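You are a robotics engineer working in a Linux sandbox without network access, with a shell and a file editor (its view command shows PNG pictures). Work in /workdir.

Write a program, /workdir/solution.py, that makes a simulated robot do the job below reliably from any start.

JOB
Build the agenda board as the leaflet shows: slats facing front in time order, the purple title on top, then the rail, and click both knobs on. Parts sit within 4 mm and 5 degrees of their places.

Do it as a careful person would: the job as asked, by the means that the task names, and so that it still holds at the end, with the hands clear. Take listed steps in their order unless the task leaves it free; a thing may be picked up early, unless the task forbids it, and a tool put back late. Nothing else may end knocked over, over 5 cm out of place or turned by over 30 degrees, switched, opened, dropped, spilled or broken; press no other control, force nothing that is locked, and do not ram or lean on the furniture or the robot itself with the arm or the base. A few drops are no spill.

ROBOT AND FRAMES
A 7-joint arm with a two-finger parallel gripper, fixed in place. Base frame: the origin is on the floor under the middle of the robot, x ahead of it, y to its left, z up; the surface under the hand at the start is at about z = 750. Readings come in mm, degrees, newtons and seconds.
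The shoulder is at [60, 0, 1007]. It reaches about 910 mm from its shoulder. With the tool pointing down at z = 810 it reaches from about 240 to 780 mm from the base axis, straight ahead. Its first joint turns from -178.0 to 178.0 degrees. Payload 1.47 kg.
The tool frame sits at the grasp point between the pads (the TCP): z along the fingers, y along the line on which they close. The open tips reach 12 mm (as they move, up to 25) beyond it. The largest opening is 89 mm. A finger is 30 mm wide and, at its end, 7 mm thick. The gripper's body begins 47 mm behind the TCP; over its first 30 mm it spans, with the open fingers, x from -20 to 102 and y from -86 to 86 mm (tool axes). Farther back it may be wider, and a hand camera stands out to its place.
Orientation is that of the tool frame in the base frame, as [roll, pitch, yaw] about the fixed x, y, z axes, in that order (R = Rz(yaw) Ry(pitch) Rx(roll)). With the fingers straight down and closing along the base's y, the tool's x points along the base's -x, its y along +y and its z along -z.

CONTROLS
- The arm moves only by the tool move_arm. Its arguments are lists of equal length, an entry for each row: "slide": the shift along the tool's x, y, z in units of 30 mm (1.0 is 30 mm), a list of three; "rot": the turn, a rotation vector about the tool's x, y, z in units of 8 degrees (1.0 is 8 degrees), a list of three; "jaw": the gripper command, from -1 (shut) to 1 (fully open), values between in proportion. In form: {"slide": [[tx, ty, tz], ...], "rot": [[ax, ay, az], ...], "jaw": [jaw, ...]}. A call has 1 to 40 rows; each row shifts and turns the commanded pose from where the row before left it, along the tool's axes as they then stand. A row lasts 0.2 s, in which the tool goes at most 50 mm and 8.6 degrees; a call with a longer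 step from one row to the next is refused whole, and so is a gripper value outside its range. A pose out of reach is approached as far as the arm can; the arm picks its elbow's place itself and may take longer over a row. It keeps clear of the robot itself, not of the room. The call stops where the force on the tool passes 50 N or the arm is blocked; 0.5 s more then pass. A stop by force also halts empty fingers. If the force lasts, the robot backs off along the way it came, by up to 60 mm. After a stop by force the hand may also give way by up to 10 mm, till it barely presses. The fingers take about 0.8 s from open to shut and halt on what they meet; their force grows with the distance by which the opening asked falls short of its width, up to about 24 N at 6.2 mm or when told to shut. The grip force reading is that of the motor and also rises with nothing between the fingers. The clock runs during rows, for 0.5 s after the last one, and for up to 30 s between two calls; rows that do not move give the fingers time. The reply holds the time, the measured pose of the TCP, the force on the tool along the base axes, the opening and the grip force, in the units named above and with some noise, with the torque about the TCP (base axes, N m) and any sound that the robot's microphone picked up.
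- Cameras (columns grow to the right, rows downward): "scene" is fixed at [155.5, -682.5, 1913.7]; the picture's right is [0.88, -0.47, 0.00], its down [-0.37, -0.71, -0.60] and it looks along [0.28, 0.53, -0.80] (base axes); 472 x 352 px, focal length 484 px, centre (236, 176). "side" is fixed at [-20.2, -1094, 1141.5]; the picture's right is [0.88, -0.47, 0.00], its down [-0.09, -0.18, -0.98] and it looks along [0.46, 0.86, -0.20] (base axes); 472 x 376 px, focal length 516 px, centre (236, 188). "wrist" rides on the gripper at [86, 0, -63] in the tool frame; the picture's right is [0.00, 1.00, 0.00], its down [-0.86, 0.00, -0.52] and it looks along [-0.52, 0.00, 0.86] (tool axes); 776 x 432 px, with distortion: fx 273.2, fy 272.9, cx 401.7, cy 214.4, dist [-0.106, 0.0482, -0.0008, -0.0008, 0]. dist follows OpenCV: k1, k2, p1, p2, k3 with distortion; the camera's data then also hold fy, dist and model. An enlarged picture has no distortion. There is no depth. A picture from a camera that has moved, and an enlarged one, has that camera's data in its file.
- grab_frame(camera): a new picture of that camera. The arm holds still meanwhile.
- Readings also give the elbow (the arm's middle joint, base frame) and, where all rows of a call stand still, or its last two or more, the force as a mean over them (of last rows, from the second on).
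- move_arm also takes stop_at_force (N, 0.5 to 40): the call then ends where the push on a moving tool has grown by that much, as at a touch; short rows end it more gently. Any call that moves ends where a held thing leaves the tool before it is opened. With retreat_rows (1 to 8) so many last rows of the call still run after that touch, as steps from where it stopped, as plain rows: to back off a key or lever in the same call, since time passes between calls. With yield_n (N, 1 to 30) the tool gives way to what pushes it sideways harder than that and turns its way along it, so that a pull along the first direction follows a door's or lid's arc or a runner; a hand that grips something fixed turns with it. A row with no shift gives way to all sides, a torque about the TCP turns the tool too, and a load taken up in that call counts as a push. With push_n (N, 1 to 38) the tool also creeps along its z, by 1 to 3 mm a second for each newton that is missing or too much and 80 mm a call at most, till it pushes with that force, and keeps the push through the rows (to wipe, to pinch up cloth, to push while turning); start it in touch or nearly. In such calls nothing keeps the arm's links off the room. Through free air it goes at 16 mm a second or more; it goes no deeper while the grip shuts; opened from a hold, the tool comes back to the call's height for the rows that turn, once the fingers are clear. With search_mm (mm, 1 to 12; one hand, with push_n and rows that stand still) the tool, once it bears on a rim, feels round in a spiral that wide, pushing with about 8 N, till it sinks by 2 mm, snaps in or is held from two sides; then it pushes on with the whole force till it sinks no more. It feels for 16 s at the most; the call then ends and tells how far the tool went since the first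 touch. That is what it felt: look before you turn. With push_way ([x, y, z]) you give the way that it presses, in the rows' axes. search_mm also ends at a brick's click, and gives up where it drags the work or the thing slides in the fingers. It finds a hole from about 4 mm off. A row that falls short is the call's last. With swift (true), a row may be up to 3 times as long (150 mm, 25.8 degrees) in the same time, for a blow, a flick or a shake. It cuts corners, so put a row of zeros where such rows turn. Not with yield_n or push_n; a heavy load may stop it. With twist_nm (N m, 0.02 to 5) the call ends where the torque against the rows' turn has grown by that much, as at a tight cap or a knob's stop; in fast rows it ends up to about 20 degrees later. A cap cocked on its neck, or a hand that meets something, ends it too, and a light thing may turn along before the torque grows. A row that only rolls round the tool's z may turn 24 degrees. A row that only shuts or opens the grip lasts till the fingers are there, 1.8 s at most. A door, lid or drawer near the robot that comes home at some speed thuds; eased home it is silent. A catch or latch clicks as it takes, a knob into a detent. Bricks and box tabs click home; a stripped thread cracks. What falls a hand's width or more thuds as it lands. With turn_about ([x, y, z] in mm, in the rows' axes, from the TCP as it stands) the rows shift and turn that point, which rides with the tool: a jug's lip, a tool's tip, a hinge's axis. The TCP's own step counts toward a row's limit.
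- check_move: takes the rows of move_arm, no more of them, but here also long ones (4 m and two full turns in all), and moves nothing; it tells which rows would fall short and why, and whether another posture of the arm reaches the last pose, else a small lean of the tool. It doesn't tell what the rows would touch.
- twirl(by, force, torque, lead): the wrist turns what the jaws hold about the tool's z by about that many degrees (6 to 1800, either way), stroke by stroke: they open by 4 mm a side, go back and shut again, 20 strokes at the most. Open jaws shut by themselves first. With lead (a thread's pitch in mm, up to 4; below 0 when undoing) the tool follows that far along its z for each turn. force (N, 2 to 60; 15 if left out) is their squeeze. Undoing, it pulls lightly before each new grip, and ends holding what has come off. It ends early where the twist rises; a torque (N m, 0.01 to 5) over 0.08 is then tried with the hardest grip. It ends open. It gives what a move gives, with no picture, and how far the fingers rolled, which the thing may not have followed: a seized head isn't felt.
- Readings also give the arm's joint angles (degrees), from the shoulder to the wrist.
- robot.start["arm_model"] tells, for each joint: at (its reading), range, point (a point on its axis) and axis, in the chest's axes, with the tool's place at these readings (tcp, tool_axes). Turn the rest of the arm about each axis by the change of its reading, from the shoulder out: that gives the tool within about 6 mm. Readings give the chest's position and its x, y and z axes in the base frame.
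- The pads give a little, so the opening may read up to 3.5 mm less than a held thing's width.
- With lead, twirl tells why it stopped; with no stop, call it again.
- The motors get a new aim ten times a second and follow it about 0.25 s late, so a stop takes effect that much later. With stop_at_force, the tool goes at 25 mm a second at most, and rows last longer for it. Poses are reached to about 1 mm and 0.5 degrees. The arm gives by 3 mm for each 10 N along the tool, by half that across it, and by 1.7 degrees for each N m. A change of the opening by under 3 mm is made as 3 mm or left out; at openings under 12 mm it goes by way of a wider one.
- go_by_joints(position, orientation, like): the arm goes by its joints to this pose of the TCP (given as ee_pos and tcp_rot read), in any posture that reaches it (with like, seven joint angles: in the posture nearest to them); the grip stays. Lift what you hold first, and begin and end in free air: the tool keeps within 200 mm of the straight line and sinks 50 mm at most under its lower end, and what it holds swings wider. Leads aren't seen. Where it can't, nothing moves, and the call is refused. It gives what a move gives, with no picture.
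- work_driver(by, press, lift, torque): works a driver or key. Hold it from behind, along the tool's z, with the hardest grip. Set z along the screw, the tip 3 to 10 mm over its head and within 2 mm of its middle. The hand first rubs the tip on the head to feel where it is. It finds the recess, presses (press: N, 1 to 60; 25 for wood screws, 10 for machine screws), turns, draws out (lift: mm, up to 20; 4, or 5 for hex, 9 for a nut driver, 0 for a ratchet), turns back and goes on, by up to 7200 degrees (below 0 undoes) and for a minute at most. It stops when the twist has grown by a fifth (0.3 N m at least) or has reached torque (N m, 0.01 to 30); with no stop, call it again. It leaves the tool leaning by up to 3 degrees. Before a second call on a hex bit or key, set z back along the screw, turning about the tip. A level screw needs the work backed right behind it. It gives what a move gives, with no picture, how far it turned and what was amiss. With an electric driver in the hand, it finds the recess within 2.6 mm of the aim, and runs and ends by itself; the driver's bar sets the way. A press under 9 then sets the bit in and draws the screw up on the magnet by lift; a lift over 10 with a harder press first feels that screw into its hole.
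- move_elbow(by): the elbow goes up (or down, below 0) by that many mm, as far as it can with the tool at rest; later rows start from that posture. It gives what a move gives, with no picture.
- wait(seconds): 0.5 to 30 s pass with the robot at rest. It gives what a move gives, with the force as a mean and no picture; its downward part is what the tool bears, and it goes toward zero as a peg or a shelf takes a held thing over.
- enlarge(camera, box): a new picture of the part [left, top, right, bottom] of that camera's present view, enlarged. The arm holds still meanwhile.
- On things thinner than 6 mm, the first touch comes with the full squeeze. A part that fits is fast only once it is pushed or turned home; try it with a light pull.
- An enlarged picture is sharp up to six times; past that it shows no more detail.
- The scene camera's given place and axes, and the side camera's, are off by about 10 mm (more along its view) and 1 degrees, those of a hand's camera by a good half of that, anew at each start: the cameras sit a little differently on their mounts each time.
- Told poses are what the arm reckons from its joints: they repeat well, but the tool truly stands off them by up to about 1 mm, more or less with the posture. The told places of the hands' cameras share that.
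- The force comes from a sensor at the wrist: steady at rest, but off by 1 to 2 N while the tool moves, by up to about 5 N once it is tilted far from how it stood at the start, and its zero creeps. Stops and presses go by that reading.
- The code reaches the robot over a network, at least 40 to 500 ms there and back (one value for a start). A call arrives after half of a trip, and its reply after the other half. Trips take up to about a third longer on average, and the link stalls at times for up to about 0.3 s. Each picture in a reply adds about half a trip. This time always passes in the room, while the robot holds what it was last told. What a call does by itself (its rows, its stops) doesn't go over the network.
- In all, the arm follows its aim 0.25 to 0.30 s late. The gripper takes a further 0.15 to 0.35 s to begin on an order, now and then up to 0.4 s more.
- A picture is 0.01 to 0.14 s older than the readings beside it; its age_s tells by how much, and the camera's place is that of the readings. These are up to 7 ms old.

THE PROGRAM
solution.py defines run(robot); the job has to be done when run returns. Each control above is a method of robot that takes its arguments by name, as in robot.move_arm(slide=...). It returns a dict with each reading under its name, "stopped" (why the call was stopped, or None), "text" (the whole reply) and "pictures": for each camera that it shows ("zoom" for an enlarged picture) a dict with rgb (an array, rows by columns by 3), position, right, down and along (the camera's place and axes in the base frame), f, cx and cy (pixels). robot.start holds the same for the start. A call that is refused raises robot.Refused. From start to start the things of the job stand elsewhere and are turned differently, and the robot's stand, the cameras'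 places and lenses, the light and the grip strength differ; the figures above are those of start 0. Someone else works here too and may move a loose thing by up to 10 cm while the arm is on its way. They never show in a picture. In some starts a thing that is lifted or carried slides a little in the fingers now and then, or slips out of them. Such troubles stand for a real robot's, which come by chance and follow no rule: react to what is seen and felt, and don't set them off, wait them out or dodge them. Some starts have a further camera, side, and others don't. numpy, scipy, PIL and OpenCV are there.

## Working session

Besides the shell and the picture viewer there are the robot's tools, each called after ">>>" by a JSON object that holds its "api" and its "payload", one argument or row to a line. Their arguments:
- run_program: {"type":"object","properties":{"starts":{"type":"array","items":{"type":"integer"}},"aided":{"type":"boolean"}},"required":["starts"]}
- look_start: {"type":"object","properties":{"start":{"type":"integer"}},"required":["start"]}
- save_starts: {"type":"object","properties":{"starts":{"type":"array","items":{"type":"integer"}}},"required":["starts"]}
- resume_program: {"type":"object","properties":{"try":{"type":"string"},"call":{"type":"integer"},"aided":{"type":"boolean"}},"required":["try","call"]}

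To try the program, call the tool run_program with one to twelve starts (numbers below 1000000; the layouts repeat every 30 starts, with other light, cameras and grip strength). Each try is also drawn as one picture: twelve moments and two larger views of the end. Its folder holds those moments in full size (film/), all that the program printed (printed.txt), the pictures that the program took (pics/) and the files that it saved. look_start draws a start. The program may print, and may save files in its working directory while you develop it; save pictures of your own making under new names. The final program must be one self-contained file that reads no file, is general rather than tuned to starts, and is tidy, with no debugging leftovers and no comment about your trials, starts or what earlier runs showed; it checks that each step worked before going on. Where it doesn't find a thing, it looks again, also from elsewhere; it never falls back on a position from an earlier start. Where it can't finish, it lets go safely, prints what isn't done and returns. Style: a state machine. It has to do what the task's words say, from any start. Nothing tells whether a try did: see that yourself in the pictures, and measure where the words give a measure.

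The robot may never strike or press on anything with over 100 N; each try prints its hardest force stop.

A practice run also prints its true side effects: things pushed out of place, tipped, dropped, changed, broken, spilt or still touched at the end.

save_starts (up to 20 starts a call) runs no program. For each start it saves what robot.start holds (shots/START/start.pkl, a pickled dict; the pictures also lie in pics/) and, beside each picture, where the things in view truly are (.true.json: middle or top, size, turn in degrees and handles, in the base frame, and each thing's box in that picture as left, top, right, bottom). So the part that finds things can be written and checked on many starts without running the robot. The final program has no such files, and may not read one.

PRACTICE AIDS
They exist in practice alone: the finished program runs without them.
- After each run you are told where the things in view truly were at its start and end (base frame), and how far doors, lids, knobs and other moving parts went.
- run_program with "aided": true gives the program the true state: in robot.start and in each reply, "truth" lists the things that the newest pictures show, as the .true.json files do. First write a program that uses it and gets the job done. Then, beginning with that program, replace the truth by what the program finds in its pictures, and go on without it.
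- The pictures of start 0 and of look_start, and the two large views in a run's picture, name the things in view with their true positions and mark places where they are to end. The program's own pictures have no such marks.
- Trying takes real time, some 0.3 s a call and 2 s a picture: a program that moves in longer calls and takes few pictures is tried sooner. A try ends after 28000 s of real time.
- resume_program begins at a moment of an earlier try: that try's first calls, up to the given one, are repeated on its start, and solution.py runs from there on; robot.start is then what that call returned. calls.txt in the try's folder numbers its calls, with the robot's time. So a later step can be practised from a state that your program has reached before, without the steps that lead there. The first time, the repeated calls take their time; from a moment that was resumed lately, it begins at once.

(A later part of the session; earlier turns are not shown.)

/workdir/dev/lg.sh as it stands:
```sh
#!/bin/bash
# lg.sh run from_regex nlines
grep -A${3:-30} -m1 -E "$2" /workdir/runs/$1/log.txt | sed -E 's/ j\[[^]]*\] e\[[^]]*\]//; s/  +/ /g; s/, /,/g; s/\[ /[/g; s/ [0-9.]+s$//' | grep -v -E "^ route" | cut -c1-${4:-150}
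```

>>> {"api": "run_program", "payload": {
  "starts": [101,102,104,105,106,107,108,109,110,111,112,113]
}}

```text
start 101: the program ran to its end; ended at 715 s after 353 calls; force stops 0; side effects: none; picture: runs/021_start101/film.png
truly, at the start (base frame, mm): agenda plinth middle [580.0, 23.0, 768.0], turned 179.0 degrees; grooved post middle [621.0, -119.0, 864.0], turned -70.0 degrees; grooved post middle [642.0, -175.0, 864.0], turned 110.0 degrees; blue slat middle [621.0, 351.0, 768.0], turned -92.0 degrees; teal slat middle [723.0, 347.0, 768.0], turned -92.0 degrees; green slat middle [553.0, 353.0, 768.0], turned -92.0 degrees; yellow slat middle [655.0, 349.0, 768.0], turned -92.0 degrees; orange slat middle [519.0, 354.0, 768.0], turned -92.0 degrees; red slat middle [689.0, 348.0, 768.0], turned -92.0 degrees; purple slat middle [587.0, 352.0, 768.0], turned -92.0 degrees; top rail middle [430.0, -265.0, 768.0], turned -103.0 degrees; black knob middle [611.0, -304.0, 763.0], turned 98.0 degrees; black knob middle [602.0, -400.0, 763.0], turned 126.0 degrees; post block middle [632.0, -147.0, 768.0], turned -70.0 degrees; rail rest middle [430.0, -265.0, 757.0], turned -103.0 degrees
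truly, at the end (base frame, mm): agenda plinth middle [580.0, 23.0, 768.0], turned 179.0 degrees; grooved post middle [474.0, 25.0, 866.0], turned -1.0 degrees; grooved post middle [686.0, 22.0, 866.0], turned 179.0 degrees; blue slat middle [581.0, 23.0, 798.0], turned 179.0 degrees; teal slat middle [581.0, 24.0, 822.0], turned 179.0 degrees; green slat middle [581.0, 23.0, 846.0], turned 179.0 degrees; yellow slat middle [581.0, 23.0, 870.0], turned 179.0 degrees; orange slat middle [581.0, 23.0, 894.0], turned 179.0 degrees; red slat middle [581.0, 23.0, 918.0], turned 179.0 degrees; purple slat middle [581.0, 23.0, 942.0], turned 179.0 degrees; top rail middle [579.0, 23.0, 959.0], turned -1.0 degrees; black knob middle [690.0, 22.0, 976.0], turned 127.0 degrees; black knob middle [470.0, 25.0, 976.0], turned 155.0 degrees; post block middle [632.0, -147.0, 768.0], turned -70.0 degrees
GAUGE: the orange slipped out
PICK: the orange is no longer there
CARRY: the arm was stopped on its way
The agenda board is built.

start 102: the program ran to its end; ended at 585 s after 339 calls; force stops 0; side effects: none; picture: runs/021_start102/film.png
truly, at the start (base frame, mm): agenda plinth middle [584.0, 53.0, 768.0], turned 146.0 degrees; grooved post middle [816.0, -168.0, 864.0], turned -124.0 degrees; grooved post middle [782.0, -217.0, 864.0], turned 56.0 degrees; blue slat middle [614.0, 303.0, 768.0], turned -88.0 degrees; teal slat middle [716.0, 306.0, 768.0], turned -88.0 degrees; green slat middle [546.0, 301.0, 768.0], turned -88.0 degrees; yellow slat middle [648.0, 304.0, 768.0], turned -88.0 degrees; orange slat middle [512.0, 300.0, 768.0], turned -88.0 degrees; red slat middle [682.0, 305.0, 768.0], turned -88.0 degrees; purple slat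 middle [580.0, 302.0, 768.0], turned -88.0 degrees; top rail middle [489.0, -212.0, 768.0], turned -97.0 degrees; black knob middle [589.0, -253.0, 763.0], turned 86.0 degrees; black knob middle [665.0, -393.0, 763.0], turned 1.0 degrees; rail rest middle [489.0, -212.0, 757.0], turned -97.0 degrees; slat rack middle [614.0, 303.0, 757.0], turned -88.0 degrees
truly, at the end (base frame, mm): agenda plinth middle [584.0, 53.0, 768.0], turned 146.0 degrees; grooved post middle [496.0, 112.0, 866.0], turned -34.0 degrees; grooved post middle [673.0, -6.0, 866.0], turned 146.0 degrees; blue slat middle [584.0, 53.0, 798.0], turned 146.0 degrees; teal slat middle [585.0, 53.0, 822.0], turned 146.0 degrees; green slat middle [585.0, 53.0, 846.0], turned 146.0 degrees; yellow slat middle [585.0, 53.0, 870.0], turned 146.0 degrees; orange slat middle [585.0, 53.0, 894.0], turned 146.0 degrees; red slat middle [585.0, 53.0, 918.0], turned 146.0 degrees; purple slat middle [585.0, 53.0, 942.0], turned 146.0 degrees; top rail middle [584.0, 54.0, 959.0], turned -33.0 degrees; black knob middle [676.0, -8.0, 976.0], turned 83.0 degrees; black knob middle [493.0, 114.0, 976.0], turned 25.0 degrees; slat rack middle [615.0, 303.0, 757.0], turned -88.0 degrees
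PICK: the knob is no longer there
INSERT: the board doesn't show where it was
FIND: the knob was not found
The agenda board is built.

start 104: the program ran to its end; ended at 657 s after 362 calls; force stops 0; side effects: none; picture: runs/021_start104/film.png
truly, at the start (base frame, mm): agenda plinth middle [507.0, 232.0, 768.0], turned 61.0 degrees; grooved post middle [720.0, 11.0, 864.0], turned -84.0 degrees; grooved post middle [726.0, -49.0, 864.0], turned 96.0 degrees; blue slat middle [492.0, 528.0, 768.0], turned -88.0 degrees; teal slat middle [594.0, 532.0, 768.0], turned -88.0 degrees; green slat middle [424.0, 525.0, 768.0], turned -88.0 degrees; yellow slat middle [526.0, 529.0, 768.0], turned -88.0 degrees; orange slat middle [390.0, 523.0, 768.0], turned -88.0 degrees; red slat middle [560.0, 531.0, 768.0], turned -88.0 degrees; purple slat middle [458.0, 526.0, 768.0], turned -88.0 degrees; top rail middle [559.0, -107.0, 768.0], turned -93.0 degrees; black knob middle [695.0, -120.0, 763.0], turned -66.0 degrees; black knob middle [691.0, -213.0, 763.0], turned 100.0 degrees; slat rack middle [492.0, 528.0, 757.0], turned -88.0 degrees
truly, at the end (base frame, mm): agenda plinth middle [507.0, 232.0, 768.0], turned 61.0 degrees; grooved post middle [456.0, 139.0, 866.0], turned 61.0 degrees; grooved post middle [558.0, 325.0, 866.0], turned -119.0 degrees; blue slat middle [507.0, 232.0, 798.0], turned 61.0 degrees; teal slat middle [507.0, 232.0, 822.0], turned 61.0 degrees; green slat middle [507.0, 232.0, 846.0], turned 61.0 degrees; yellow slat middle [507.0, 233.0, 870.0], turned 61.0 degrees; orange slat middle [508.0, 233.0, 894.0], turned 61.0 degrees; red slat middle [507.0, 232.0, 918.0], turned 61.0 degrees; purple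 slat middle [507.0, 232.0, 942.0], turned 61.0 degrees; top rail middle [507.0, 232.0, 959.0], turned 61.0 degrees; black knob middle [560.0, 329.0, 976.0], turned -65.0 degrees; black knob middle [454.0, 136.0, 976.0], turned -139.0 degrees; rail rest middle [559.0, -107.0, 757.0], turned -93.0 degrees; post block middle [723.0, -19.0, 768.0], turned -84.0 degrees
SET_DOWN: the teal can't be set down there
The agenda board is built.

start 105: the program ran to its end; ended at 536 s after 315 calls; force stops 0; side effects: none; picture: runs/021_start105/film.png
truly, at the start (base frame, mm): agenda plinth middle [475.0, 38.0, 768.0], turned -175.0 degrees; grooved post middle [683.0, -101.0, 864.0], turned -104.0 degrees; grooved post middle [668.0, -159.0, 864.0], turned 76.0 degrees; blue slat middle [644.0, 282.0, 768.0], turned -97.0 degrees; teal slat middle [745.0, 270.0, 768.0], turned -97.0 degrees; green slat middle [576.0, 289.0, 768.0], turned -97.0 degrees; yellow slat middle [678.0, 278.0, 768.0], turned -97.0 degrees; orange slat middle [543.0, 293.0, 768.0], turned -97.0 degrees; red slat middle [711.0, 274.0, 768.0], turned -97.0 degrees; purple slat middle [610.0, 286.0, 768.0], turned -97.0 degrees; top rail middle [527.0, -316.0, 768.0], turned -102.0 degrees; black knob middle [740.0, -289.0, 763.0], turned 72.0 degrees; black knob middle [624.0, -251.0, 763.0], turned 102.0 degrees; post block middle [676.0, -130.0, 768.0], turned -104.0 degrees; rail rest middle [527.0, -316.0, 757.0], turned -102.0 degrees
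truly, at the end (base frame, mm): agenda plinth middle [475.0, 38.0, 768.0], turned -175.0 degrees; grooved post middle [581.0, 48.0, 866.0], turned -175.0 degrees; grooved post middle [369.0, 29.0, 866.0], turned 5.0 degrees; blue slat middle [475.0, 39.0, 798.0], turned -175.0 degrees; teal slat middle [475.0, 39.0, 822.0], turned -175.0 degrees; green slat middle [475.0, 39.0, 846.0], turned -175.0 degrees; yellow slat middle [476.0, 38.0, 870.0], turned -175.0 degrees; orange slat middle [476.0, 38.0, 894.0], turned -175.0 degrees; red slat middle [476.0, 38.0, 918.0], turned -175.0 degrees; purple slat middle [476.0, 38.0, 942.0], turned -175.0 degrees; top rail middle [474.0, 38.0, 959.0], turned 5.0 degrees; black knob middle [585.0, 48.0, 976.0], turned 92.0 degrees; black knob middle [365.0, 29.0, 976.0], turned 136.0 degrees
PICK: the knob is no longer there
FIND: the knob was not found
The agenda board is built.

start 106: the program ran to its end; ended at 605 s after 347 calls; force stops 0; side effects: none; picture: runs/021_start106/film.png
truly, at the start (base frame, mm): agenda plinth middle [481.0, -1.0, 768.0], turned 4.0 degrees; grooved post middle [709.0, -272.0, 864.0], turned -129.0 degrees; grooved post middle [671.0, -319.0, 864.0], turned 51.0 degrees; blue slat middle [608.0, 244.0, 768.0], turned -103.0 degrees; teal slat middle [707.0, 220.0, 768.0], turned -103.0 degrees; green slat middle [542.0, 259.0, 768.0], turned -103.0 degrees; yellow slat middle [641.0, 236.0, 768.0], turned -103.0 degrees; orange slat middle [508.0, 267.0, 768.0], turned -103.0 degrees; red slat middle [674.0, 228.0, 768.0], turned -103.0 degrees; purple slat middle [575.0, 251.0, 768.0], turned -103.0 degrees; top rail middle [407.0, -289.0, 768.0],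 turned -119.0 degrees; black knob middle [657.0, -425.0, 763.0], turned -45.0 degrees; black knob middle [557.0, -431.0, 763.0], turned 103.0 degrees; slat rack middle [608.0, 244.0, 757.0], turned -103.0 degrees
truly, at the end (base frame, mm): agenda plinth middle [481.0, -1.0, 768.0], turned 4.0 degrees; grooved post middle [375.0, -8.0, 866.0], turned 4.0 degrees; grooved post middle [587.0, 7.0, 866.0], turned -176.0 degrees; blue slat middle [482.0, 0.0, 798.0], turned 4.0 degrees; teal slat middle [481.0, -1.0, 822.0], turned 4.0 degrees; green slat middle [482.0, -1.0, 846.0], turned 4.0 degrees; yellow slat middle [482.0, 0.0, 870.0], turned 4.0 degrees; orange slat middle [481.0, 0.0, 894.0], turned 4.0 degrees; red slat middle [482.0, 0.0, 918.0], turned 4.0 degrees; purple slat middle [482.0, 0.0, 942.0], turned 4.0 degrees; top rail middle [480.0, 0.0, 959.0], turned 4.0 degrees; black knob middle [591.0, 8.0, 976.0], turned -11.0 degrees; black knob middle [371.0, -9.0, 976.0], turned 154.0 degrees; rail rest middle [407.0, -289.0, 757.0], turned -119.0 degrees
The agenda board is built.

start 107: the program ran to its end; ended at 575 s after 308 calls; force stops 0; side effects: none; picture: runs/021_start107/film.png
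truly, at the start (base frame, mm): agenda plinth middle [503.0, 157.0, 768.0], turned -172.0 degrees; grooved post middle [613.0, -106.0, 864.0], turned -91.0 degrees; grooved post middle [612.0, -166.0, 864.0], turned 89.0 degrees; blue slat middle [600.0, 416.0, 768.0], turned -55.0 degrees; teal slat middle [684.0, 475.0, 768.0], turned -55.0 degrees; green slat middle [544.0, 377.0, 768.0], turned -55.0 degrees; yellow slat middle [628.0, 436.0, 768.0], turned -55.0 degrees; orange slat middle [516.0, 358.0, 768.0], turned -55.0 degrees; red slat middle [656.0, 455.0, 768.0], turned -55.0 degrees; purple slat middle [572.0, 397.0, 768.0], turned -55.0 degrees; top rail middle [518.0, -88.0, 768.0], turned -81.0 degrees; black knob middle [677.0, -75.0, 763.0], turned 79.0 degrees; black knob middle [684.0, -227.0, 763.0], turned 26.0 degrees; rail rest middle [518.0, -88.0, 757.0], turned -81.0 degrees; post block middle [612.0, -136.0, 768.0], turned -91.0 degrees; red plug middle [598.0, -385.0, 756.0], turned -90.0 degrees
truly, at the end (base frame, mm): agenda plinth middle [503.0, 157.0, 768.0], turned -172.0 degrees; grooved post middle [398.0, 142.0, 866.0], turned 8.0 degrees; grooved post middle [608.0, 172.0, 866.0], turned -172.0 degrees; blue slat middle [503.0, 157.0, 798.0], turned -172.0 degrees; teal slat middle [504.0, 157.0, 822.0], turned -172.0 degrees; green slat middle [503.0, 157.0, 846.0], turned -172.0 degrees; yellow slat middle [503.0, 158.0, 870.0], turned -172.0 degrees; orange slat middle [503.0, 157.0, 894.0], turned -172.0 degrees; red slat middle [503.0, 157.0, 918.0], turned -172.0 degrees; purple slat middle [503.0, 158.0, 942.0], turned -172.0 degrees; top rail middle [502.0, 157.0, 959.0], turned 8.0 degrees; black knob middle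 [394.0, 142.0, 976.0], turned 88.0 degrees; black knob middle [612.0, 173.0, 976.0], turned 49.0 degrees
The agenda board is built.

start 108: the program ran to its end; ended at 722 s after 344 calls; force stops 0; side effects: none; picture: runs/021_start108/film.png
truly, at the start (base frame, mm): agenda plinth middle [616.0, 261.0, 768.0], turned -12.0 degrees; grooved post middle [749.0, 10.0, 864.0], turned -85.0 degrees; grooved post middle [755.0, -50.0, 864.0], turned 95.0 degrees; blue slat middle [500.0, 484.0, 768.0], turned -84.0 degrees; teal slat middle [601.0, 494.0, 768.0], turned -84.0 degrees; green slat middle [432.0, 478.0, 768.0], turned -84.0 degrees; yellow slat middle [533.0, 488.0, 768.0], turned -84.0 degrees; orange slat middle [398.0, 474.0, 768.0], turned -84.0 degrees; red slat middle [567.0, 491.0, 768.0], turned -84.0 degrees; purple slat middle [466.0, 481.0, 768.0], turned -84.0 degrees; top rail middle [483.0, -17.0, 768.0], turned -74.0 degrees; black knob middle [580.0, -8.0, 763.0], turned 122.0 degrees; black knob middle [543.0, -195.0, 763.0], turned 124.0 degrees
truly, at the end (base frame, mm): agenda plinth middle [616.0, 261.0, 768.0], turned -12.0 degrees; grooved post middle [512.0, 282.0, 866.0], turned -12.0 degrees; grooved post middle [720.0, 239.0, 866.0], turned 168.0 degrees; blue slat middle [617.0, 261.0, 798.0], turned -12.0 degrees; teal slat middle [617.0, 261.0, 822.0], turned -12.0 degrees; green slat middle [617.0, 261.0, 846.0], turned -12.0 degrees; yellow slat middle [617.0, 261.0, 870.0], turned -12.0 degrees; orange slat middle [617.0, 260.0, 894.0], turned -12.0 degrees; red slat middle [617.0, 260.0, 918.0], turned -12.0 degrees; purple slat middle [617.0, 261.0, 942.0], turned -12.0 degrees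; top rail middle [615.0, 260.0, 959.0], turned -12.0 degrees; black knob middle [724.0, 238.0, 976.0], turned 124.0 degrees; black knob middle [508.0, 283.0, 976.0], turned 127.0 degrees; rail rest middle [483.0, -17.0, 757.0], turned -74.0 degrees; slat rack middle [502.0, 485.0, 757.0], turned -85.0 degrees; post block middle [752.0, -20.0, 768.0], turned -85.0 degrees
The agenda board is built.

start 109: the program ran to its end; ended at 579 s after 315 calls; force stops 0; side effects: none; picture: runs/021_start109/film.png
truly, at the start (base frame, mm): agenda plinth middle [545.0, 36.0, 768.0], turned -5.0 degrees; grooved post middle [739.0, -172.0, 864.0], turned -118.0 degrees; grooved post middle [710.0, -225.0, 864.0], turned 62.0 degrees; blue slat middle [549.0, 307.0, 768.0], turned -107.0 degrees; teal slat middle [646.0, 277.0, 768.0], turned -107.0 degrees; green slat middle [484.0, 327.0, 768.0], turned -107.0 degrees; yellow slat middle [581.0, 297.0, 768.0], turned -107.0 degrees; orange slat middle [451.0, 337.0, 768.0], turned -107.0 degrees; red slat middle [614.0, 287.0, 768.0], turned -107.0 degrees; purple slat middle [516.0, 317.0, 768.0], turned -107.0 degrees; top rail middle [514.0, -294.0, 768.0], turned -64.0 degrees; black knob middle [614.0, -249.0, 763.0], turned 21.0 degrees; black knob middle [780.0, -349.0, 763.0], turned 60.0 degrees; slat rack middle [549.0, 307.0, 757.0], turned -107.0 degrees
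truly, at the end (base frame, mm): agenda plinth middle [545.0, 36.0, 768.0], turned -5.0 degrees; grooved post middle [440.0, 46.0, 866.0], turned -5.0 degrees; grooved post middle [651.0, 26.0, 866.0], turned 175.0 degrees; blue slat middle [545.0, 36.0, 798.0], turned -5.0 degrees; teal slat middle [546.0, 36.0, 822.0], turned -5.0 degrees; green slat middle [546.0, 36.0, 846.0], turned -5.0 degrees; yellow slat middle [546.0, 35.0, 870.0], turned -6.0 degrees; orange slat middle [546.0, 36.0, 894.0], turned -5.0 degrees; red slat middle [546.0, 36.0, 918.0], turned -5.0 degrees; purple slat middle [546.0, 36.0, 942.0], turned -5.0 degrees; top rail middle [544.0, 36.0, 959.0], turned -6.0 degrees; black knob middle [436.0, 46.0, 976.0], turned 45.0 degrees; black knob middle [655.0, 25.0, 976.0], turned 69.0 degrees; rail rest middle [514.0, -294.0, 757.0], turned -64.0 degrees
The agenda board is built.

start 110: the program ran to its end; ended at 831 s after 446 calls; force stops 0; side effects: none; picture: runs/021_start110/film.png
truly, at the start (base frame, mm): agenda plinth middle [619.0, 56.0, 768.0], turned 1.0 degrees; grooved post middle [691.0, -66.0, 864.0], turned -87.0 degrees; grooved post middle [695.0, -126.0, 864.0], turned 93.0 degrees; blue slat middle [642.0, 276.0, 768.0], turned -109.0 degrees; teal slat middle [738.0, 242.0, 768.0], turned -109.0 degrees; green slat middle [578.0, 298.0, 768.0], turned -109.0 degrees; yellow slat middle [674.0, 264.0, 768.0], turned -109.0 degrees; orange slat middle [545.0, 309.0, 768.0], turned -109.0 degrees; red slat middle [706.0, 253.0, 768.0], turned -109.0 degrees; purple slat middle [610.0, 287.0, 768.0], turned -109.0 degrees; top rail middle [545.0, -191.0, 768.0], turned -96.0 degrees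; black knob middle [765.0, -96.0, 763.0], turned 53.0 degrees; black knob middle [732.0, -248.0, 763.0], turned 62.0 degrees; rail rest middle [545.0, -191.0, 757.0], turned -96.0 degrees
truly, at the end (base frame, mm): agenda plinth middle [619.0, 56.0, 768.0], turned 1.0 degrees; grooved post middle [512.0, 55.0, 866.0], turned 1.0 degrees; grooved post middle [725.0, 57.0, 866.0], turned -179.0 degrees; blue slat middle [619.0, 56.0, 798.0], turned 1.0 degrees; teal slat middle [619.0, 56.0, 822.0], turned 1.0 degrees; green slat middle [619.0, 56.0, 846.0], turned 1.0 degrees; yellow slat middle [619.0, 56.0, 870.0], turned 1.0 degrees; orange slat middle [619.0, 56.0, 894.0], turned 1.0 degrees; red slat middle [619.0, 56.0, 918.0], turned 1.0 degrees; purple slat middle [619.0, 56.0, 942.0], turned 1.0 degrees; top rail middle [618.0, 56.0, 959.0], turned 0.0 degrees; black knob middle [729.0, 57.0, 976.0], turned 54.0 degrees; black knob middle [508.0, 55.0, 976.0], turned 79.0 degrees; rail rest middle [545.0, -191.0, 757.0], turned -96.0 degrees; post block middle [693.0, -96.0, 768.0], turned -87.0 degrees
CARRY: the arm was stopped on its way
PICK: the purple is no longer there
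The agenda board is built.

start 111: the program ran to its end; ended at 596 s after 345 calls; force stops 0; side effects: none; picture: runs/021_start111/film.png
truly, at the start (base frame, mm): agenda plinth middle [677.0, 113.0, 768.0], turned 165.0 degrees; grooved post middle [709.0, -90.0, 864.0], turned -111.0 degrees; grooved post middle [688.0, -146.0, 864.0], turned 69.0 degrees; blue slat middle [589.0, 363.0, 768.0], turned -96.0 degrees; teal slat middle [690.0, 352.0, 768.0], turned -96.0 degrees; green slat middle [521.0, 371.0, 768.0], turned -96.0 degrees; yellow slat middle [623.0, 359.0, 768.0], turned -96.0 degrees; orange slat middle [488.0, 374.0, 768.0], turned -96.0 degrees; red slat middle [657.0, 356.0, 768.0], turned -96.0 degrees; purple slat middle [555.0, 367.0, 768.0], turned -96.0 degrees; top rail middle [533.0, -108.0, 768.0], turned -120.0 degrees; black knob middle [797.0, -216.0, 763.0], turned -35.0 degrees; black knob middle [724.0, -296.0, 763.0], turned 26.0 degrees; slat rack middle [589.0, 363.0, 757.0], turned -96.0 degrees
truly, at the end (base frame, mm): agenda plinth middle [677.0, 113.0, 768.0], turned 165.0 degrees; grooved post middle [780.0, 86.0, 866.0], turned 165.0 degrees; grooved post middle [575.0, 140.0, 866.0], turned -15.0 degrees; blue slat middle [677.0, 113.0, 798.0], turned 165.0 degrees; teal slat middle [677.0, 113.0, 822.0], turned 165.0 degrees; green slat middle [678.0, 113.0, 846.0], turned 165.0 degrees; yellow slat middle [678.0, 113.0, 870.0], turned 165.0 degrees; orange slat middle [678.0, 113.0, 894.0], turned 165.0 degrees; red slat middle [678.0, 113.0, 918.0], turned 165.0 degrees; purple slat middle [677.0, 113.0, 942.0], turned 165.0 degrees; top rail middle [677.0, 112.0, 959.0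], turned 165.0 degrees; black knob middle [784.0, 85.0, 976.0], turned -35.0 degrees; black knob middle [571.0, 141.0, 976.0], turned -6.0 degrees; slat rack middle [590.0, 363.0, 757.0], turned -96.0 degrees; rail rest middle [533.0, -108.0, 757.0], turned -120.0 degrees
PICK: the knob is no longer there
FIND: the knob was not found
The agenda board is built.

start 112: the program ran to its end; ended at 606 s after 299 calls; force stops 0; side effects: none; picture: runs/021_start112/film.png
truly, at the start (base frame, mm): agenda plinth middle [519.0, 154.0, 768.0], turned -8.0 degrees; grooved post middle [730.0, -67.0, 864.0], turned -54.0 degrees; grooved post middle [765.0, -116.0, 864.0], turned 126.0 degrees; blue slat middle [509.0, 392.0, 768.0], turned -126.0 degrees; teal slat middle [592.0, 332.0, 768.0], turned -126.0 degrees; green slat middle [454.0, 432.0, 768.0], turned -126.0 degrees; yellow slat middle [537.0, 372.0, 768.0], turned -126.0 degrees; orange slat middle [426.0, 452.0, 768.0], turned -126.0 degrees; red slat middle [564.0, 352.0, 768.0], turned -126.0 degrees; purple slat middle [481.0, 412.0, 768.0], turned -126.0 degrees; top rail middle [557.0, -78.0, 768.0], turned -91.0 degrees; black knob middle [617.0, -205.0, 763.0], turned 88.0 degrees; black knob middle [662.0, -216.0, 763.0], turned -179.0 degrees; rail rest middle [557.0, -78.0, 757.0], turned -91.0 degrees
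truly, at the end (base frame, mm): agenda plinth middle [519.0, 154.0, 768.0], turned -8.0 degrees; grooved post middle [414.0, 169.0, 866.0], turned -8.0 degrees; grooved post middle [624.0, 139.0, 866.0], turned 172.0 degrees; blue slat middle [519.0, 154.0, 798.0], turned -8.0 degrees; teal slat middle [519.0, 154.0, 822.0], turned -8.0 degrees; green slat middle [519.0, 154.0, 846.0], turned -8.0 degrees; yellow slat middle [519.0, 154.0, 870.0], turned -8.0 degrees; orange slat middle [519.0, 154.0, 894.0], turned -8.0 degrees; red slat middle [520.0, 154.0, 918.0], turned -8.0 degrees; purple slat middle [520.0, 154.0, 942.0], turned -8.0 degrees; top rail middle [519.0, 154.0, 959.0], turned -9.0 degrees; black knob middle [410.0, 169.0, 976.0], turned 94.0 degrees; black knob middle [628.0, 138.0, 976.0], turned -172.0 degrees; rail rest middle [557.0, -78.0, 757.0], turned -91.0 degrees; slat rack middle [509.0, 392.0, 757.0], turned -126.0 degrees
CHECK: the arm was stopped on its way
The agenda board is built.

start 113: the program ran to its end; ended at 765 s after 349 calls; force stops 0; side effects: none; picture: runs/021_start113/film.png
truly, at the start (base frame, mm): agenda plinth middle [545.0, 135.0, 768.0], turned 147.0 degrees; grooved post middle [653.0, -46.0, 864.0], turned -121.0 degrees; grooved post middle [622.0, -98.0, 864.0], turned 59.0 degrees; blue slat middle [521.0, 437.0, 768.0], turned -93.0 degrees; teal slat middle [623.0, 432.0, 768.0], turned -93.0 degrees; green slat middle [454.0, 441.0, 768.0], turned -93.0 degrees; yellow slat middle [555.0, 436.0, 768.0], turned -93.0 degrees; orange slat middle [420.0, 442.0, 768.0], turned -93.0 degrees; red slat middle [589.0, 434.0, 768.0], turned -93.0 degrees; purple slat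 middle [488.0, 439.0, 768.0], turned -93.0 degrees; top rail middle [510.0, -189.0, 768.0], turned -84.0 degrees; black knob middle [621.0, -215.0, 763.0], turned 104.0 degrees; black knob middle [580.0, -266.0, 763.0], turned 171.0 degrees; slat rack middle [521.0, 437.0, 757.0], turned -93.0 degrees; post block middle [637.0, -72.0, 768.0], turned -121.0 degrees; rail rest middle [510.0, -189.0, 757.0], turned -84.0 degrees
truly, at the end (base frame, mm): agenda plinth middle [545.0, 135.0, 768.0], turned 147.0 degrees; grooved post middle [634.0, 77.0, 866.0], turned 146.0 degrees; grooved post middle [456.0, 193.0, 866.0], turned -33.0 degrees; blue slat middle [545.0, 136.0, 798.0], turned 147.0 degrees; teal slat middle [545.0, 135.0, 822.0], turned 147.0 degrees; green slat middle [546.0, 135.0, 846.0], turned 147.0 degrees; yellow slat middle [544.0, 135.0, 870.0], turned 147.0 degrees; orange slat middle [545.0, 135.0, 894.0], turned 146.0 degrees; red slat middle [545.0, 134.0, 918.0], turned 147.0 degrees; purple slat middle [545.0, 134.0, 942.0], turned 147.0 degrees; top rail middle [545.0, 135.0, 959.0], turned -34.0 degrees; black knob middle [637.0, 74.0, 976.0], turned 86.0 degrees; black knob middle [453.0, 196.0, 976.0], turned 168.0 degrees; slat rack middle [522.0, 433.0, 757.0], turned -93.0 degrees
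GAUGE: the yellow slipped out
CARRY: the arm was stopped on its way
The agenda board is built.
```

```bash
cd /workdir/dev; python scan.py '021*' | cut -c1-900; for s in 101 110 113 112; do echo "--- $s"; grep -B5 "stopped on its way" ../runs/021_start$s/log.txt | cut -c1-260; done
```

```text
021_start101 elbow2 PICK orange:#164  stopped in row 7: the held thing left the tool;  | !!GAUGE the orange slipped out | PLAN orange hop | PICK orange:L059=0.58 | !!PICK the orange is no longer there | CARRY orange:#196  stopped in row 1: the held thing left the tool;  | !!CARRY the arm was stopped on its way | GAUGE rail:L100 d[1,0,6] r[0,2,0]
021_start102 elbow6 PICK knob:L073=0.05 | !!PICK the knob is no longer there | INSERT knob:L085=0.00 | !!INSERT the board doesn't show where it was | INSERT knob:L093=0.50 | !!FIND the knob was not found | GAUGE knob:L099 d[0,0,4] r[0,0,0] | INSERT knob:L102 d[0,0,-4] r[0,0,0]
021_start104 elbow3 !!SET_DOWN the teal can't be set down there | GAUGE teal:L042=0.20 | GAUGE teal:L046 d[0,-1,-5] r[0,0,0] | GAUGE teal:L047=0.22 | GAUGE teal:L052=0.39 | GAUGE rail:L099 d[-1,0,7] r[0,4,0] | GAUGE knob:L109=0.59
021_start105 elbow4 GAUGE rail:L070 d[0,0,8] r[0,4,0] | PICK knob:L077=0.00 | !!PICK the knob is no longer there | !!FIND the knob was not found
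021_start106 elbow12 PICK post:L009 d[0,0,0] r[0,0,-4] | PLAN orange hop
021_start107 elbow9 GAUGE rail:L070 d[0,1,6] r[0,3,0] | INSERT knob:L090=0.58
021_start108 elbow9 PLAN teal hop | PLAN red hop | GAUGE rail:L076 d[0,0,6] r[0,2,0]
021_start109 elbow12 PICK blue:L022=0.59 | GAUGE knob:L075 d[0,0,5] r[0,0,0]
021_start110 elbow16 PLAN teal hop | GAUGE teal:L036 d[0,0,11] r[0,0,0] | PLAN red hop | CARRY purple:#276  stopped in row 6: the held thing left the tool;  | !!CARRY the arm was stopped on its way | PLAN purple hop | PLAN purple hop | PICK purple:L102=0.34 | !!PICK the purple is no longer there | PLAN purple hop | PICK purple:L111 d[1,-4,2] r[0,0,1]
021_start111 elbow8 PICK knob:L079=0.00 | !!PICK the knob is no longer there | !!FIND the knob was not found | PLAN knob hop
021_start112 elbow8 CHECK red:#201  stopped in row 22: the arm was blocked (arm near | !!CHECK the arm was stopped on its way | GAUGE rail:L074 d[0,0,6] r[0,3,0]
021_start113 elbow5 INSERT post:L012=0.58 | PICK yellow:#138  stopped in row 7: the held thing left the tool;  | !!GAUGE the yellow slipped out | CARRY purple:#231 thud stopped in row 13: the held thing left the t | !!CARRY the arm was stopped on its way | GAUGE rail:L099 d[0,0,6] r[0,3,0] | GAUGE knob:L115 d[0,0,4] r[0,0,0]
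--- 101
  L069_SLAT sup 1.00 d [ 0.44 -0.15 -0.  ] r [0.   0.   0.04] at [520.3  355.37 799.74] r[  8.16   0.07 -91.98] 0.0s
== CARRY orange call 194 real 529
  route [array([515., 373., 883.]), array([ 599.,   94., 1017.]), array([ 599.,   24., 1017.])] 0.1s
   #195 410.9 move2  [516.0, 373.5, 884.0] [171.0, -24.7, 91.9] F[-0.1, 0.2, 0.2] w0.0 j[76, 23, -43, 115, 54, 37, -93] e[130, 135, 1263]  
   #196 411.6 move13  [516.8, 372.2, 884.1] [171.0, -24.7, 91.4] F[0.1, -0.5, -0.3] w0.0 j[76, 23, -43, 115, 54, 36, -93] e[130, 135, 1263]  stopped in row 1: the held thing left the tool; the commanded pose is 
!! TROUBLE CARRY the arm was stopped on its way
--- 110
   #275 enlarge [332, 58, 462, 174] (436, 776, 3) f979.7
  L074_SLAT sup 1.00 d [ 0.44 -0.02  0.  ] r [-0.   -0.    0.06] at [610.03 286.95 791.68] r[   0.11    0.1  -109.18] 0.1s
== CARRY purple call 275 real 583
  route [array([ 627.,  126., 1013.]), array([ 627.,   56., 1013.])] 0.1s
   #276 518.8 move14  [614.6, 219.8, 894.7] [179.9, -20.2, -66.8] F[0.3, -0.9, -0.4] w0.0 j[23, 30, 7, 90, -26, 65, 108] e[233, 80, 1236]  stopped in row 6: the held thing left the tool; the commanded pose is 
!! TROUBLE CARRY the arm was stopped on its way
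--- 113
   #230 enlarge [327, 23, 456, 159] (436, 776, 3) f822.4
  L072_SLAT sup 1.00 d [0.71 0.01 0.  ] r [-0.01 -0.   -0.05] at [487.95 437.33 790.06] r[  0.12  -0.1  -92.87] 0.2s
== CARRY purple call 230 real 601
  route [array([ 551.,  202., 1065.]), array([ 551.,  132., 1015.])] 0.1s
   #231 510.9 move16  [537.7, 254.5, 1013.6] [-179.8, -20.5, -7.5] F[0.8, 1.0, -1.1] w0.0 j[84, 1, -52, 114, -15, 50, 48] e[105, 34, 1299] thud stopped in row 13: the held thing left the tool; the commanded pose is
!! TROUBLE CARRY the arm was stopped on its way
--- 112
   #199 419.9 move4  [510.1, 155.7, 1012.9] [179.7, -19.9, 171.9] F[0.5, -0.7, -0.7] w18.0 j[-27, 22, 52, 88, -6, 94, -146] e[205, -28, 1265]  
== CHECK red call 199 real 514
   #200 421.6 move1  [510.2, 155.6, 1012.7] [179.7, -20.0, 171.9] F[0.5, -0.8, -0.6] w88.3 j[-27, 23, 52, 88, -7, 94, -146] e[205, -28, 1265]  
  route [array([ 451.,   31., 1041.])] 0.1s
   #201 427.7 move22  [452.6, 36.4, 1040.5] [179.9, -24.6, 10.3] F[-1.4, 0.6, -1.4] w88.7 j[-21, -38, 21, 144, 24, 49, -24] e[-64, 69, 1269]  stopped in row 22: the arm was blocked (arm near the robot's body); th
!! TROUBLE CHECK the arm was stopped on its way
```

```bash
cd /workdir/dev; ./lg.sh 021_start102 "L073_" 48 170; echo; ./lg.sh 021_start104 "== PLAN teal" 62 170
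```

```text
 L073_KNOB sup 0.05 d [-0.32 -0.77 -0.01] r [0. -0. 0.] at [664.7 -393.5 749.93] r[0. -0. -30.]
!! TROUBLE PICK the knob is no longer there
== RECOVER knob call 272 real 563
== FIND knob call 272 real 563
 #273 475.2 move1 [664.6,-392.1,826.6] [179.7,-20.0,-29.8] F[1.3,-0.2,-0.1] w88.7 
 #274 477.5 move7 [561.8,-325.2,1037.3] [179.9,-30.3,-33.0] F[1.6,-0.1,0.0] w88.7 
 #275 enlarge [340,115,469,187] (436,776,3) f1611.1
 L074_KNOB sup 0.00 d [0. 0. 0.] r [0. -0. -0.] at [664.19 -392.83 749.94] r[-0. -0. 0.]
 #276 478.9 move2 [563.8,-387.8,1037.9] [179.9,-30.1,-37.6] F[1.6,-0.2,0.0] w88.7 
 #277 enlarge [340,115,469,187] (436,776,3) f1611.1
 L075_KNOB sup 0.47 d [3.43 -3.92 0. ] r [-0. 0.01 0. ] at [664.43 -466.92 750. ] r[-0. 0.01 -0. ]
 #278 481.9 move6 [478.8,-200.8,1037.7] [179.9,-30.1,-25.4] F[1.3,-0.4,-0.3] w88.7 
 #279 enlarge [339,115,469,187] (436,776,3) f1600.7
 L076_KNOB sup 0.74 d [0.01 -0.35 -0.06] r [0. 0. 0.] at [589.01 -253.35 749.94] r[0. 0. 0.]
== PLAN knob call 279 real 570
 #280 grab_frame (432,776,3) f273.2
 grasp [0. 0. 31.12] r[180. -20. 0.] lean 0.0 direct True
== PICK knob call 280 real 575
 #281 487.1 move1 [478.5,-199.3,1036.4] [179.9,-30.1,-25.4] F[1.4,-0.3,-0.3] w41.5 
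 #282 489.1 move7 [589.7,-252.8,825.5] [179.9,-19.9,-30.0] F[0.9,0.1,0.2] w41.5 
 #283 enlarge [345,226,474,300] (436,776,3) f1571.2
 L077_KNOB sup 0.84 d [-0.3 1.35 -0.58] r [-0.09 -0.01 0. ] at [587.7 -252.94 749.36] r[0. -0.08 -30. ]
 #284 492.4 move10 4 [587.5,-252.2,779.8] [179.9,-20.0,-29.9] F[1.0,0.1,0.3] w41.5 
 #285 493.8 move1 [587.5,-252.1,779.8] [179.9,-20.0,-29.9] F[1.2,0.0,0.2] w24.5 
 #286 496.5 move10 12 [587.6,-252.0,824.1] [179.9,-20.0,-29.9] F[0.9,-0.2,-0.3] w24.5 
== GAUGE knob call 286 real 584
 #287 enlarge [347,252,477,345] (436,776,3) f1223.9
 L078_KNOB sup 0.75 d [-1.1 0.53 0. ] r [-0.04 -0. 0.01] at [586.59 -252.74 793.66] r[-0.08 -0.08 -29.95]
 L079_KNOB sup 0.70 d [0. 0.26 -1.55] r [-0.02 -0. 0. ] at [587.69 -253.04 795.22] r[-0.07 -0.08 -29.94]
 L080_KNOB sup 0.62 d [0.29 0.39 0. ] r [0.04 -0. -0. ] at [587.07 -253.12 793.3 ] r[-0.04 0.02 -29.99]
== CARRY knob call 287 real 586
 #288 500.0 move8 [602.8,-40.5,1012.4] [179.7,-20.0,-33.4] F[1.0,-0.1,0.3] w24.5 
 #289 501.2 move2 [652.7,8.9,1011.6] [179.9,-19.9,-33.6] F[1.3,0.0,0.1] w24.5 
== INSERT knob call 289 real 590
 #290 enlarge [348,193,477,346] (436,776,3) f755.4
 L081_KNOB sup 0.67 d [0.33 0.01 0. ] r [0.03 -0. -0. ] at [652.2 8.18 980.72] r[-0.03 0.06 -33.6 ]
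 L082_KNOB sup 0.71 d [0. -0.02 -0.61] r [0. -0. 0.] at [651.93 8.38 981.33] r[-0.06 0.06 -33.6 ]
 L083_KNOB sup 0.67 d [0.24 0.45 0. ] r [0.03 -0. -0. ] at [652.22 8.19 980.61] r[0. 0.13 -33.64]
 L084_RAIL sup 1.00 d [0.62 -0.36 -0.16] r [0. 0. 0.07] at [584.66 52.9 955.41] r[-0. -0. 146.45]
 L085_POST sup 0.00 d [-0. 0. 0.] r [0. 0. 0.] at [673. -5.68 757.4 ] r[0. -0. 146.38]
!! TROUBLE INSERT the board doesn't show where it was
== RECOVER knob call 290 real 595
== GAUGE knob call 290 real 595
 #291 enlarge [348,252,478,344] (436,776,3) f1238.6

== PLAN teal call 85 real 308
 grasp [-8. 0. 32.62] r[180. -20. 180.] lean 4 direct True
== PICK teal call 85 real 308
 #86 184.9 move1 [448.4,491.1,1037.9] [-179.8,-29.5,51.2] F[-0.6,1.7,0.1] w18.6 
 #87 187.7 move7 [591.2,539.7,822.2] [176.0,-19.9,93.8] F[-0.6,0.9,-0.2] w18.6 
 #88 enlarge [324,89,453,322] (436,776,3) f497.8
 L032_SLAT sup 1.00 d [0.37 -0.36 0.06] r [-0.05 0. -0.01] at [593.53 531.6 755.5 ] r[0.02 0. -87.51]
 contrast 1.0
 #89 190.1 move8 4 [595.7,542.0,804.2] [174.7,-20.6,94.1] F[-0.7,0.9,-0.2] w18.6 
 #90 191.5 move1 [594.8,542.2,803.7] [174.9,-20.5,94.1] F[-1.9,1.3,-0.2] w5.3 
 #91 194.3 move7 12 [589.9,539.6,821.3] [176.0,-19.7,93.9] F[-0.7,0.9,-0.4] w4.9 
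== GAUGE teal call 91 real 319
 #92 enlarge [324,93,453,185] (436,776,3) f1251.7
 L033_SLAT sup 1.00 d [0.29 -0.08 -0. ] r [0.16 0. -0.16] at [593.71 528.83 773.66] r[3.61 -0.83 -87.27]
== SET_DOWN teal call 92 real 320
 #93 195.9 move4 4 [591.2,542.0,837.4] [-180.0,-20.4,92.6] F[-0.6,0.7,-0.7] w4.9 
 #94 198.1 move9 5 [592.7,542.4,812.0] [-180.0,-20.4,92.5] F[-0.6,0.5,0.3] w4.9 stopped in row 8: the force on the tool changed by as much as was aske
 #95 199.4 move4 9 [592.5,542.6,811.8] [179.9,-20.4,92.5] F[-0.4,0.6,0.3] w5.3 stopped in row 4: the force on the tool changed by as much as was aske
!! TROUBLE SET_DOWN the teal can't be set down there
== RECOVER teal call 95 real 326
 #96 200.4 move1 [591.7,542.4,821.5] [-180.0,-20.3,92.6] F[-0.5,0.7,-0.6] w5.3 
== GAUGE teal call 96 real 327
 #97 enlarge [323,92,452,184] (436,776,3) f1249.9
 L034_SLAT sup 0.97 d [-0.14 -0.76 -0. ] r [0.14 0. 0.06] at [591.41 531.9 773.5 ] r[-0.33 -0.31 -87.25]
== SET_DOWN teal call 97 real 328
 #98 202.0 move4 4 [592.2,542.3,838.1] [-180.0,-20.4,92.5] F[-0.7,1.3,-0.7] w5.3 
 #99 204.2 move9 5 [593.8,542.2,811.2] [-180.0,-20.3,92.5] F[-0.5,0.6,-0.4] w5.3 stopped in row 8: the force on the tool changed by as much as was aske
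 #100 205.8 move4 9 [593.8,542.3,808.0] [-180.0,-20.5,92.5] F[-0.5,0.2,0.5] w5.3 stopped in row 4: the force on the tool changed by as much as was aske
 #101 207.0 move1 [592.5,542.1,808.1] [180.0,-20.4,92.5] F[-0.7,0.6,-0.4] w18.6 
 #102 208.0 move2 [592.7,541.9,837.0] [179.9,-20.5,92.5] F[-0.2,1.1,-0.4] w18.6 
== FIND teal call 102 real 336
 #103 209.8 move1 [593.0,541.8,836.9] [179.9,-20.5,92.5] F[-0.4,0.7,-0.4] w88.9 
 #104 211.8 move7 [446.7,491.8,1036.7] [-180.0,-29.9,51.6] F[-0.7,2.0,-0.2] w88.9 
 #105 enlarge [387,73,536,239] (436,776,3) f687.4
 L035_SLAT sup 0.71 d [-3.69 1.05 -0.06] r [0.01 0. 0.07] at [594.42 535.34 755.44] r[0.03 0.01 -87.44]
 contrast 0.65
 print 0.126
== PLAN teal call 105 real 339
 grasp [-8. 0. 32.62] r[180. -20. 180.] lean 4 direct True
== PICK teal call 105 real 339
 #106 214.3 move1 [446.8,492.9,1037.8] [-179.9,-29.8,51.9] F[-0.6,1.8,0.0] w18.2 
 #107 217.1 move7 [591.7,543.3,823.0] [176.0,-19.9,94.1] F[-0.6,1.1,0.0] w18.2 
 #108 enlarge [324,90,454,316] (436,776,3) f513.3
 L036_SLAT sup 0.98 d [2.5 -1.71 0.04] r [0. 0. 0.97] at [592.82 532.76 755.49] r[0.03 0.01 -86.47]
 contrast 1.0
 #109 219.7 move8 4 [594.8,543.2,802.9] [174.9,-20.4,95.1] F[-0.8,0.8,-0.1] w18.2 
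 #110 220.8 move1 [594.2,543.2,802.6] [174.9,-20.4,94.9] F[-0.8,1.1,-0.2] w5.3 
 #111 223.7 move7 12 [589.4,540.9,822.8] [176.0,-19.9,94.7] F[-0.6,0.9,-0.5] w4.9 
== GAUGE teal call 111 real 349
 #112 enlarge [324,92,453,185] (436,776,3) f1236.7
 L037_SLAT sup 1.00 d [0.4 -0.63 0. ] r [0.15 0. -0.08] at [592.72 530.71 776.16] r[3.61 -0.5 -86.54]
== SET_DOWN teal call 112 real 350
 #113 225.0 move3 4 [591.1,543.2,836.0] [-180.0,-20.4,93.4] F[-0.6,0.6,-0.7] w4.9 
 #114 227.4 move9 5 [591.5,543.7,807.2] [179.6,-20.0,93.5] F[-0.5,0.7,-0.4] w4.9 stopped in row 9: the force on the tool changed by as much as was aske
 #115 228.8 move3 9 [592.0,543.3,806.3] [-179.9,-20.2,93.3] F[-0.6,0.8,-0.1] w5.3 stopped in row 3: the force on the tool changed by as much as was aske
 #116 230.1 move1 [591.1,543.5,806.1] [-179.9,-20.2,93.3] F[-0.4,0.7,-0.2] w18.6 
 #117 231.4 move2 [591.4,543.5,834.8] [-179.9,-20.2,93.3] F[-0.6,0.4,-0.3] w18.6 
== FIND teal call 117 real 357
 #118 233.0 move1 [591.3,543.7,834.9] [-179.9,-20.2,93.4] F[-0.4,0.7,-0.2] w88.5 
```

```bash
cd /workdir/dev; grep -E "^   #(87|89|91|107|109|12[0-9]|13[0-9]|14[0-9]|15[0-9]) .*move|== (PLAN|PICK|SET_DOWN|CARRY|INSERT|CHECK) teal|grasp" ../runs/021_start104/log.txt | sed -n '6,60p' | sed -E 's/, /,/g; s/ +/ /g' | cut -c1-170
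```

```text
== PICK teal call 85 real 308
 #87 187.7 move7 [591.2,539.7,822.2] [176.0,-19.9,93.8] F[-0.6,0.9,-0.2] w18.6 j[24,63,35,58,-22,50,-43] e[304,143,1101] 
 #89 190.1 move8 4 [595.7,542.0,804.2] [174.7,-20.6,94.1] F[-0.7,0.9,-0.2] w18.6 j[24,65,34,58,-23,47,-44] e[306,144,1092] 
 #91 194.3 move7 12 [589.9,539.6,821.3] [176.0,-19.7,93.9] F[-0.7,0.9,-0.4] w4.9 j[24,63,35,58,-22,50,-43] e[303,143,1102] 
== SET_DOWN teal call 92 real 320
== SET_DOWN teal call 97 real 328
== PLAN teal call 105 real 339
 grasp [-8. 0. 32.62] r[180. -20. 180.] lean 4 direct True
== PICK teal call 105 real 339
 #107 217.1 move7 [591.7,543.3,823.0] [176.0,-19.9,94.1] F[-0.6,1.1,0.0] w18.2 j[26,63,33,56,-20,51,-44] e[302,148,1099] 
 #109 219.7 move8 4 [594.8,543.2,802.9] [174.9,-20.4,95.1] F[-0.8,0.8,-0.1] w18.2 j[25,65,33,57,-21,47,-46] e[304,148,1091] 
== SET_DOWN teal call 112 real 350
== PLAN teal call 120 real 360
 grasp [-8. 0. 32.62] r[180. -20. 180.] lean 4 direct True
== PICK teal call 120 real 360
 #121 237.8 move1 [446.2,492.6,1037.3] [-179.7,-30.2,51.7] F[-0.2,2.0,0.0] w18.6 j[21,10,33,107,-9,35,6] e[137,59,1288] 
 #122 240.6 move7 [591.0,542.0,823.1] [175.8,-20.0,94.4] F[-0.6,0.8,-0.3] w18.6 j[26,63,32,58,-19,50,-45] e[301,147,1102] 
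 #124 243.1 move8 4 [596.5,542.8,804.7] [174.4,-20.7,94.7] F[-0.5,0.9,-0.3] w18.6 j[26,64,32,58,-20,46,-46] e[304,148,1093] 
 #125 244.5 move1 [595.8,543.0,803.6] [174.6,-20.5,94.4] F[-2.1,0.8,0.1] w5.7 j[26,64,32,58,-20,47,-45] e[303,149,1093] 
 #126 247.3 move7 12 [591.0,540.1,822.2] [175.8,-19.7,94.3] F[-0.4,0.8,-0.5] w4.9 j[26,62,32,58,-19,50,-45] e[300,146,1104] 
== SET_DOWN teal call 127 real 371
 #128 249.2 move4 4 [592.7,542.9,837.6] [-179.9,-20.5,92.8] F[-0.6,0.7,-0.5] w4.9 j[27,66,34,48,-16,58,-47] e[301,155,1088] 
 #129 251.6 move9 5 [593.7,543.1,807.5] [-179.9,-20.6,92.7] F[-0.5,0.6,-0.4] w5.3 j[27,68,33,49,-16,55,-47] e[304,156,1076] stopped in row 9: the force on the tool change
 #130 253.1 move3 9 [594.4,543.1,803.4] [-179.9,-20.7,92.7] F[-0.5,0.3,0.4] w4.9 j[27,68,33,49,-16,55,-48] e[304,157,1073] stopped in row 3: the force on the tool changed
 #131 254.3 move1 [593.6,542.2,803.2] [-179.9,-20.7,92.7] F[-0.5,0.7,-0.2] w18.6 j[27,68,33,50,-16,54,-48] e[305,155,1075] 
 #132 255.3 move2 [593.5,543.4,832.2] [-179.8,-20.7,92.7] F[-0.1,0.7,-0.7] w18.6 j[27,66,33,48,-16,58,-47] e[301,155,1085] 
 #133 256.9 move1 [593.7,542.1,832.6] [-179.9,-20.7,92.7] F[-0.3,0.6,-0.3] w88.9 j[27,66,33,49,-16,57,-47] e[302,154,1087] 
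 #134 259.1 move7 [447.5,492.8,1037.4] [-179.7,-29.9,51.5] F[-0.7,1.8,0.1] w88.9 j[22,10,31,106,-9,35,6] e[137,61,1288] 
== PLAN teal call 135 real 381
 grasp [-8. 0. 32.62] r[180. -20. 180.] lean 4 direct True
== PICK teal call 135 real 382
 #136 261.6 move1 [447.8,492.8,1036.9] [-179.7,-29.8,51.5] F[-0.3,1.7,0.0] w18.6 j[22,10,31,106,-9,36,6] e[138,61,1288] 
 #137 264.5 move7 [591.8,539.0,822.0] [175.6,-20.0,94.5] F[-0.5,0.7,-0.2] w18.6 j[26,62,32,59,-18,49,-46] e[300,145,1106] 
 #139 266.9 move8 4 [597.2,542.4,804.6] [174.3,-20.6,94.8] F[-0.5,1.0,-0.2] w18.6 j[26,64,31,58,-19,46,-46] e[303,149,1094] 
 #140 268.3 move1 [596.1,542.3,804.4] [174.8,-20.6,94.4] F[-1.5,0.7,-0.2] w5.7 j[26,64,31,58,-18,46,-46] e[303,149,1094] 
 #141 271.1 move7 12 [590.8,539.9,821.5] [176.1,-19.9,94.2] F[-0.4,0.8,-0.4] w5.3 j[26,62,31,58,-18,50,-46] e[300,147,1104] 
== SET_DOWN teal call 142 real 391
 #143 272.9 move4 4 [592.7,542.0,838.1] [179.8,-20.6,93.1] F[-0.5,0.6,-0.6] w5.3 j[27,65,33,49,-15,57,-47] e[301,154,1091] 
 #144 275.5 move9 5 [594.0,542.7,804.2] [179.8,-20.6,93.0] F[-0.4,0.2,0.5] w4.9 j[27,68,32,50,-16,54,-48] e[304,156,1076] stopped in row 9: the force on the tool changed 
 #145 276.9 move1 [593.7,541.7,804.0] [179.8,-20.6,93.1] F[-0.4,0.4,-0.2] w18.6 j[27,68,32,50,-16,54,-48] e[304,155,1078] 
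 #146 277.9 move2 [592.9,542.5,832.4] [179.8,-20.6,93.1] F[-0.5,0.6,-0.5] w18.6 j[27,65,32,50,-15,57,-48] e[301,155,1089] 
 #147 279.7 move1 [593.4,542.6,832.9] [179.8,-20.6,93.1] F[-0.5,0.5,-0.3] w88.9 j[27,65,32,49,-15,57,-48] e[301,155,1089] 
 #148 281.9 move7 [447.4,492.6,1038.4] [-179.9,-29.9,51.7] F[-0.6,2.0,0.0] w88.9 j[23,10,30,106,-8,35,6] e[136,61,1288] 
== PLAN teal call 149 real 400
 grasp [-8. 0. 32.62] r[180. -20. 180.] lean 4 direct True
== PICK teal call 149 real 400
 #150 284.5 move1 [447.5,492.7,1037.5] [-179.9,-29.8,51.8] F[-0.4,1.7,0.0] w18.2 j[23,10,30,106,-8,35,6] e[136,62,1288] 
 #151 286.6 move7 [592.1,539.2,820.6] [176.0,-19.9,94.6] F[0.3,0.7,-0.6] w18.2 j[26,62,31,58,-17,50,-46] e[300,148,1103] 
 #153 288.9 move8 4 [591.0,541.9,792.5] [175.5,-20.2,94.8] F[-0.5,0.7,-0.1] w18.2 j[26,65,30,58,-18,46,-47] e[303,150,1091] 
 #154 290.4 move1 [591.2,541.7,791.2] [175.5,-20.0,94.9] F[-0.3,0.6,-0.1] w4.9 j[27,65,30,58,-18,46,-47] e[303,151,1090] 
 #155 292.4 move7 12 [591.0,539.7,822.0] [175.8,-19.8,94.7] F[-0.4,0.7,-0.5] w4.9 j[26,62,31,58,-17,50,-46] e[299,148,1105] 
== CARRY teal call 156 real 409
 #157 294.9 move6 [591.5,469.7,1042.3] [175.8,-19.8,94.7] F[-0.4,0.8,0.0] w4.9 j[19,43,35,54,-11,72,-49] e[269,105,1191] 
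 #158 301.1 move28 [502.3,223.6,1020.0] [179.8,-20.3,-118.9] F[0.6,-1.0,-1.4] w4.9 j[33,19,-1,82,-9,96,151] e[183,78,1267] 
== INSERT teal call 158 real 417
```

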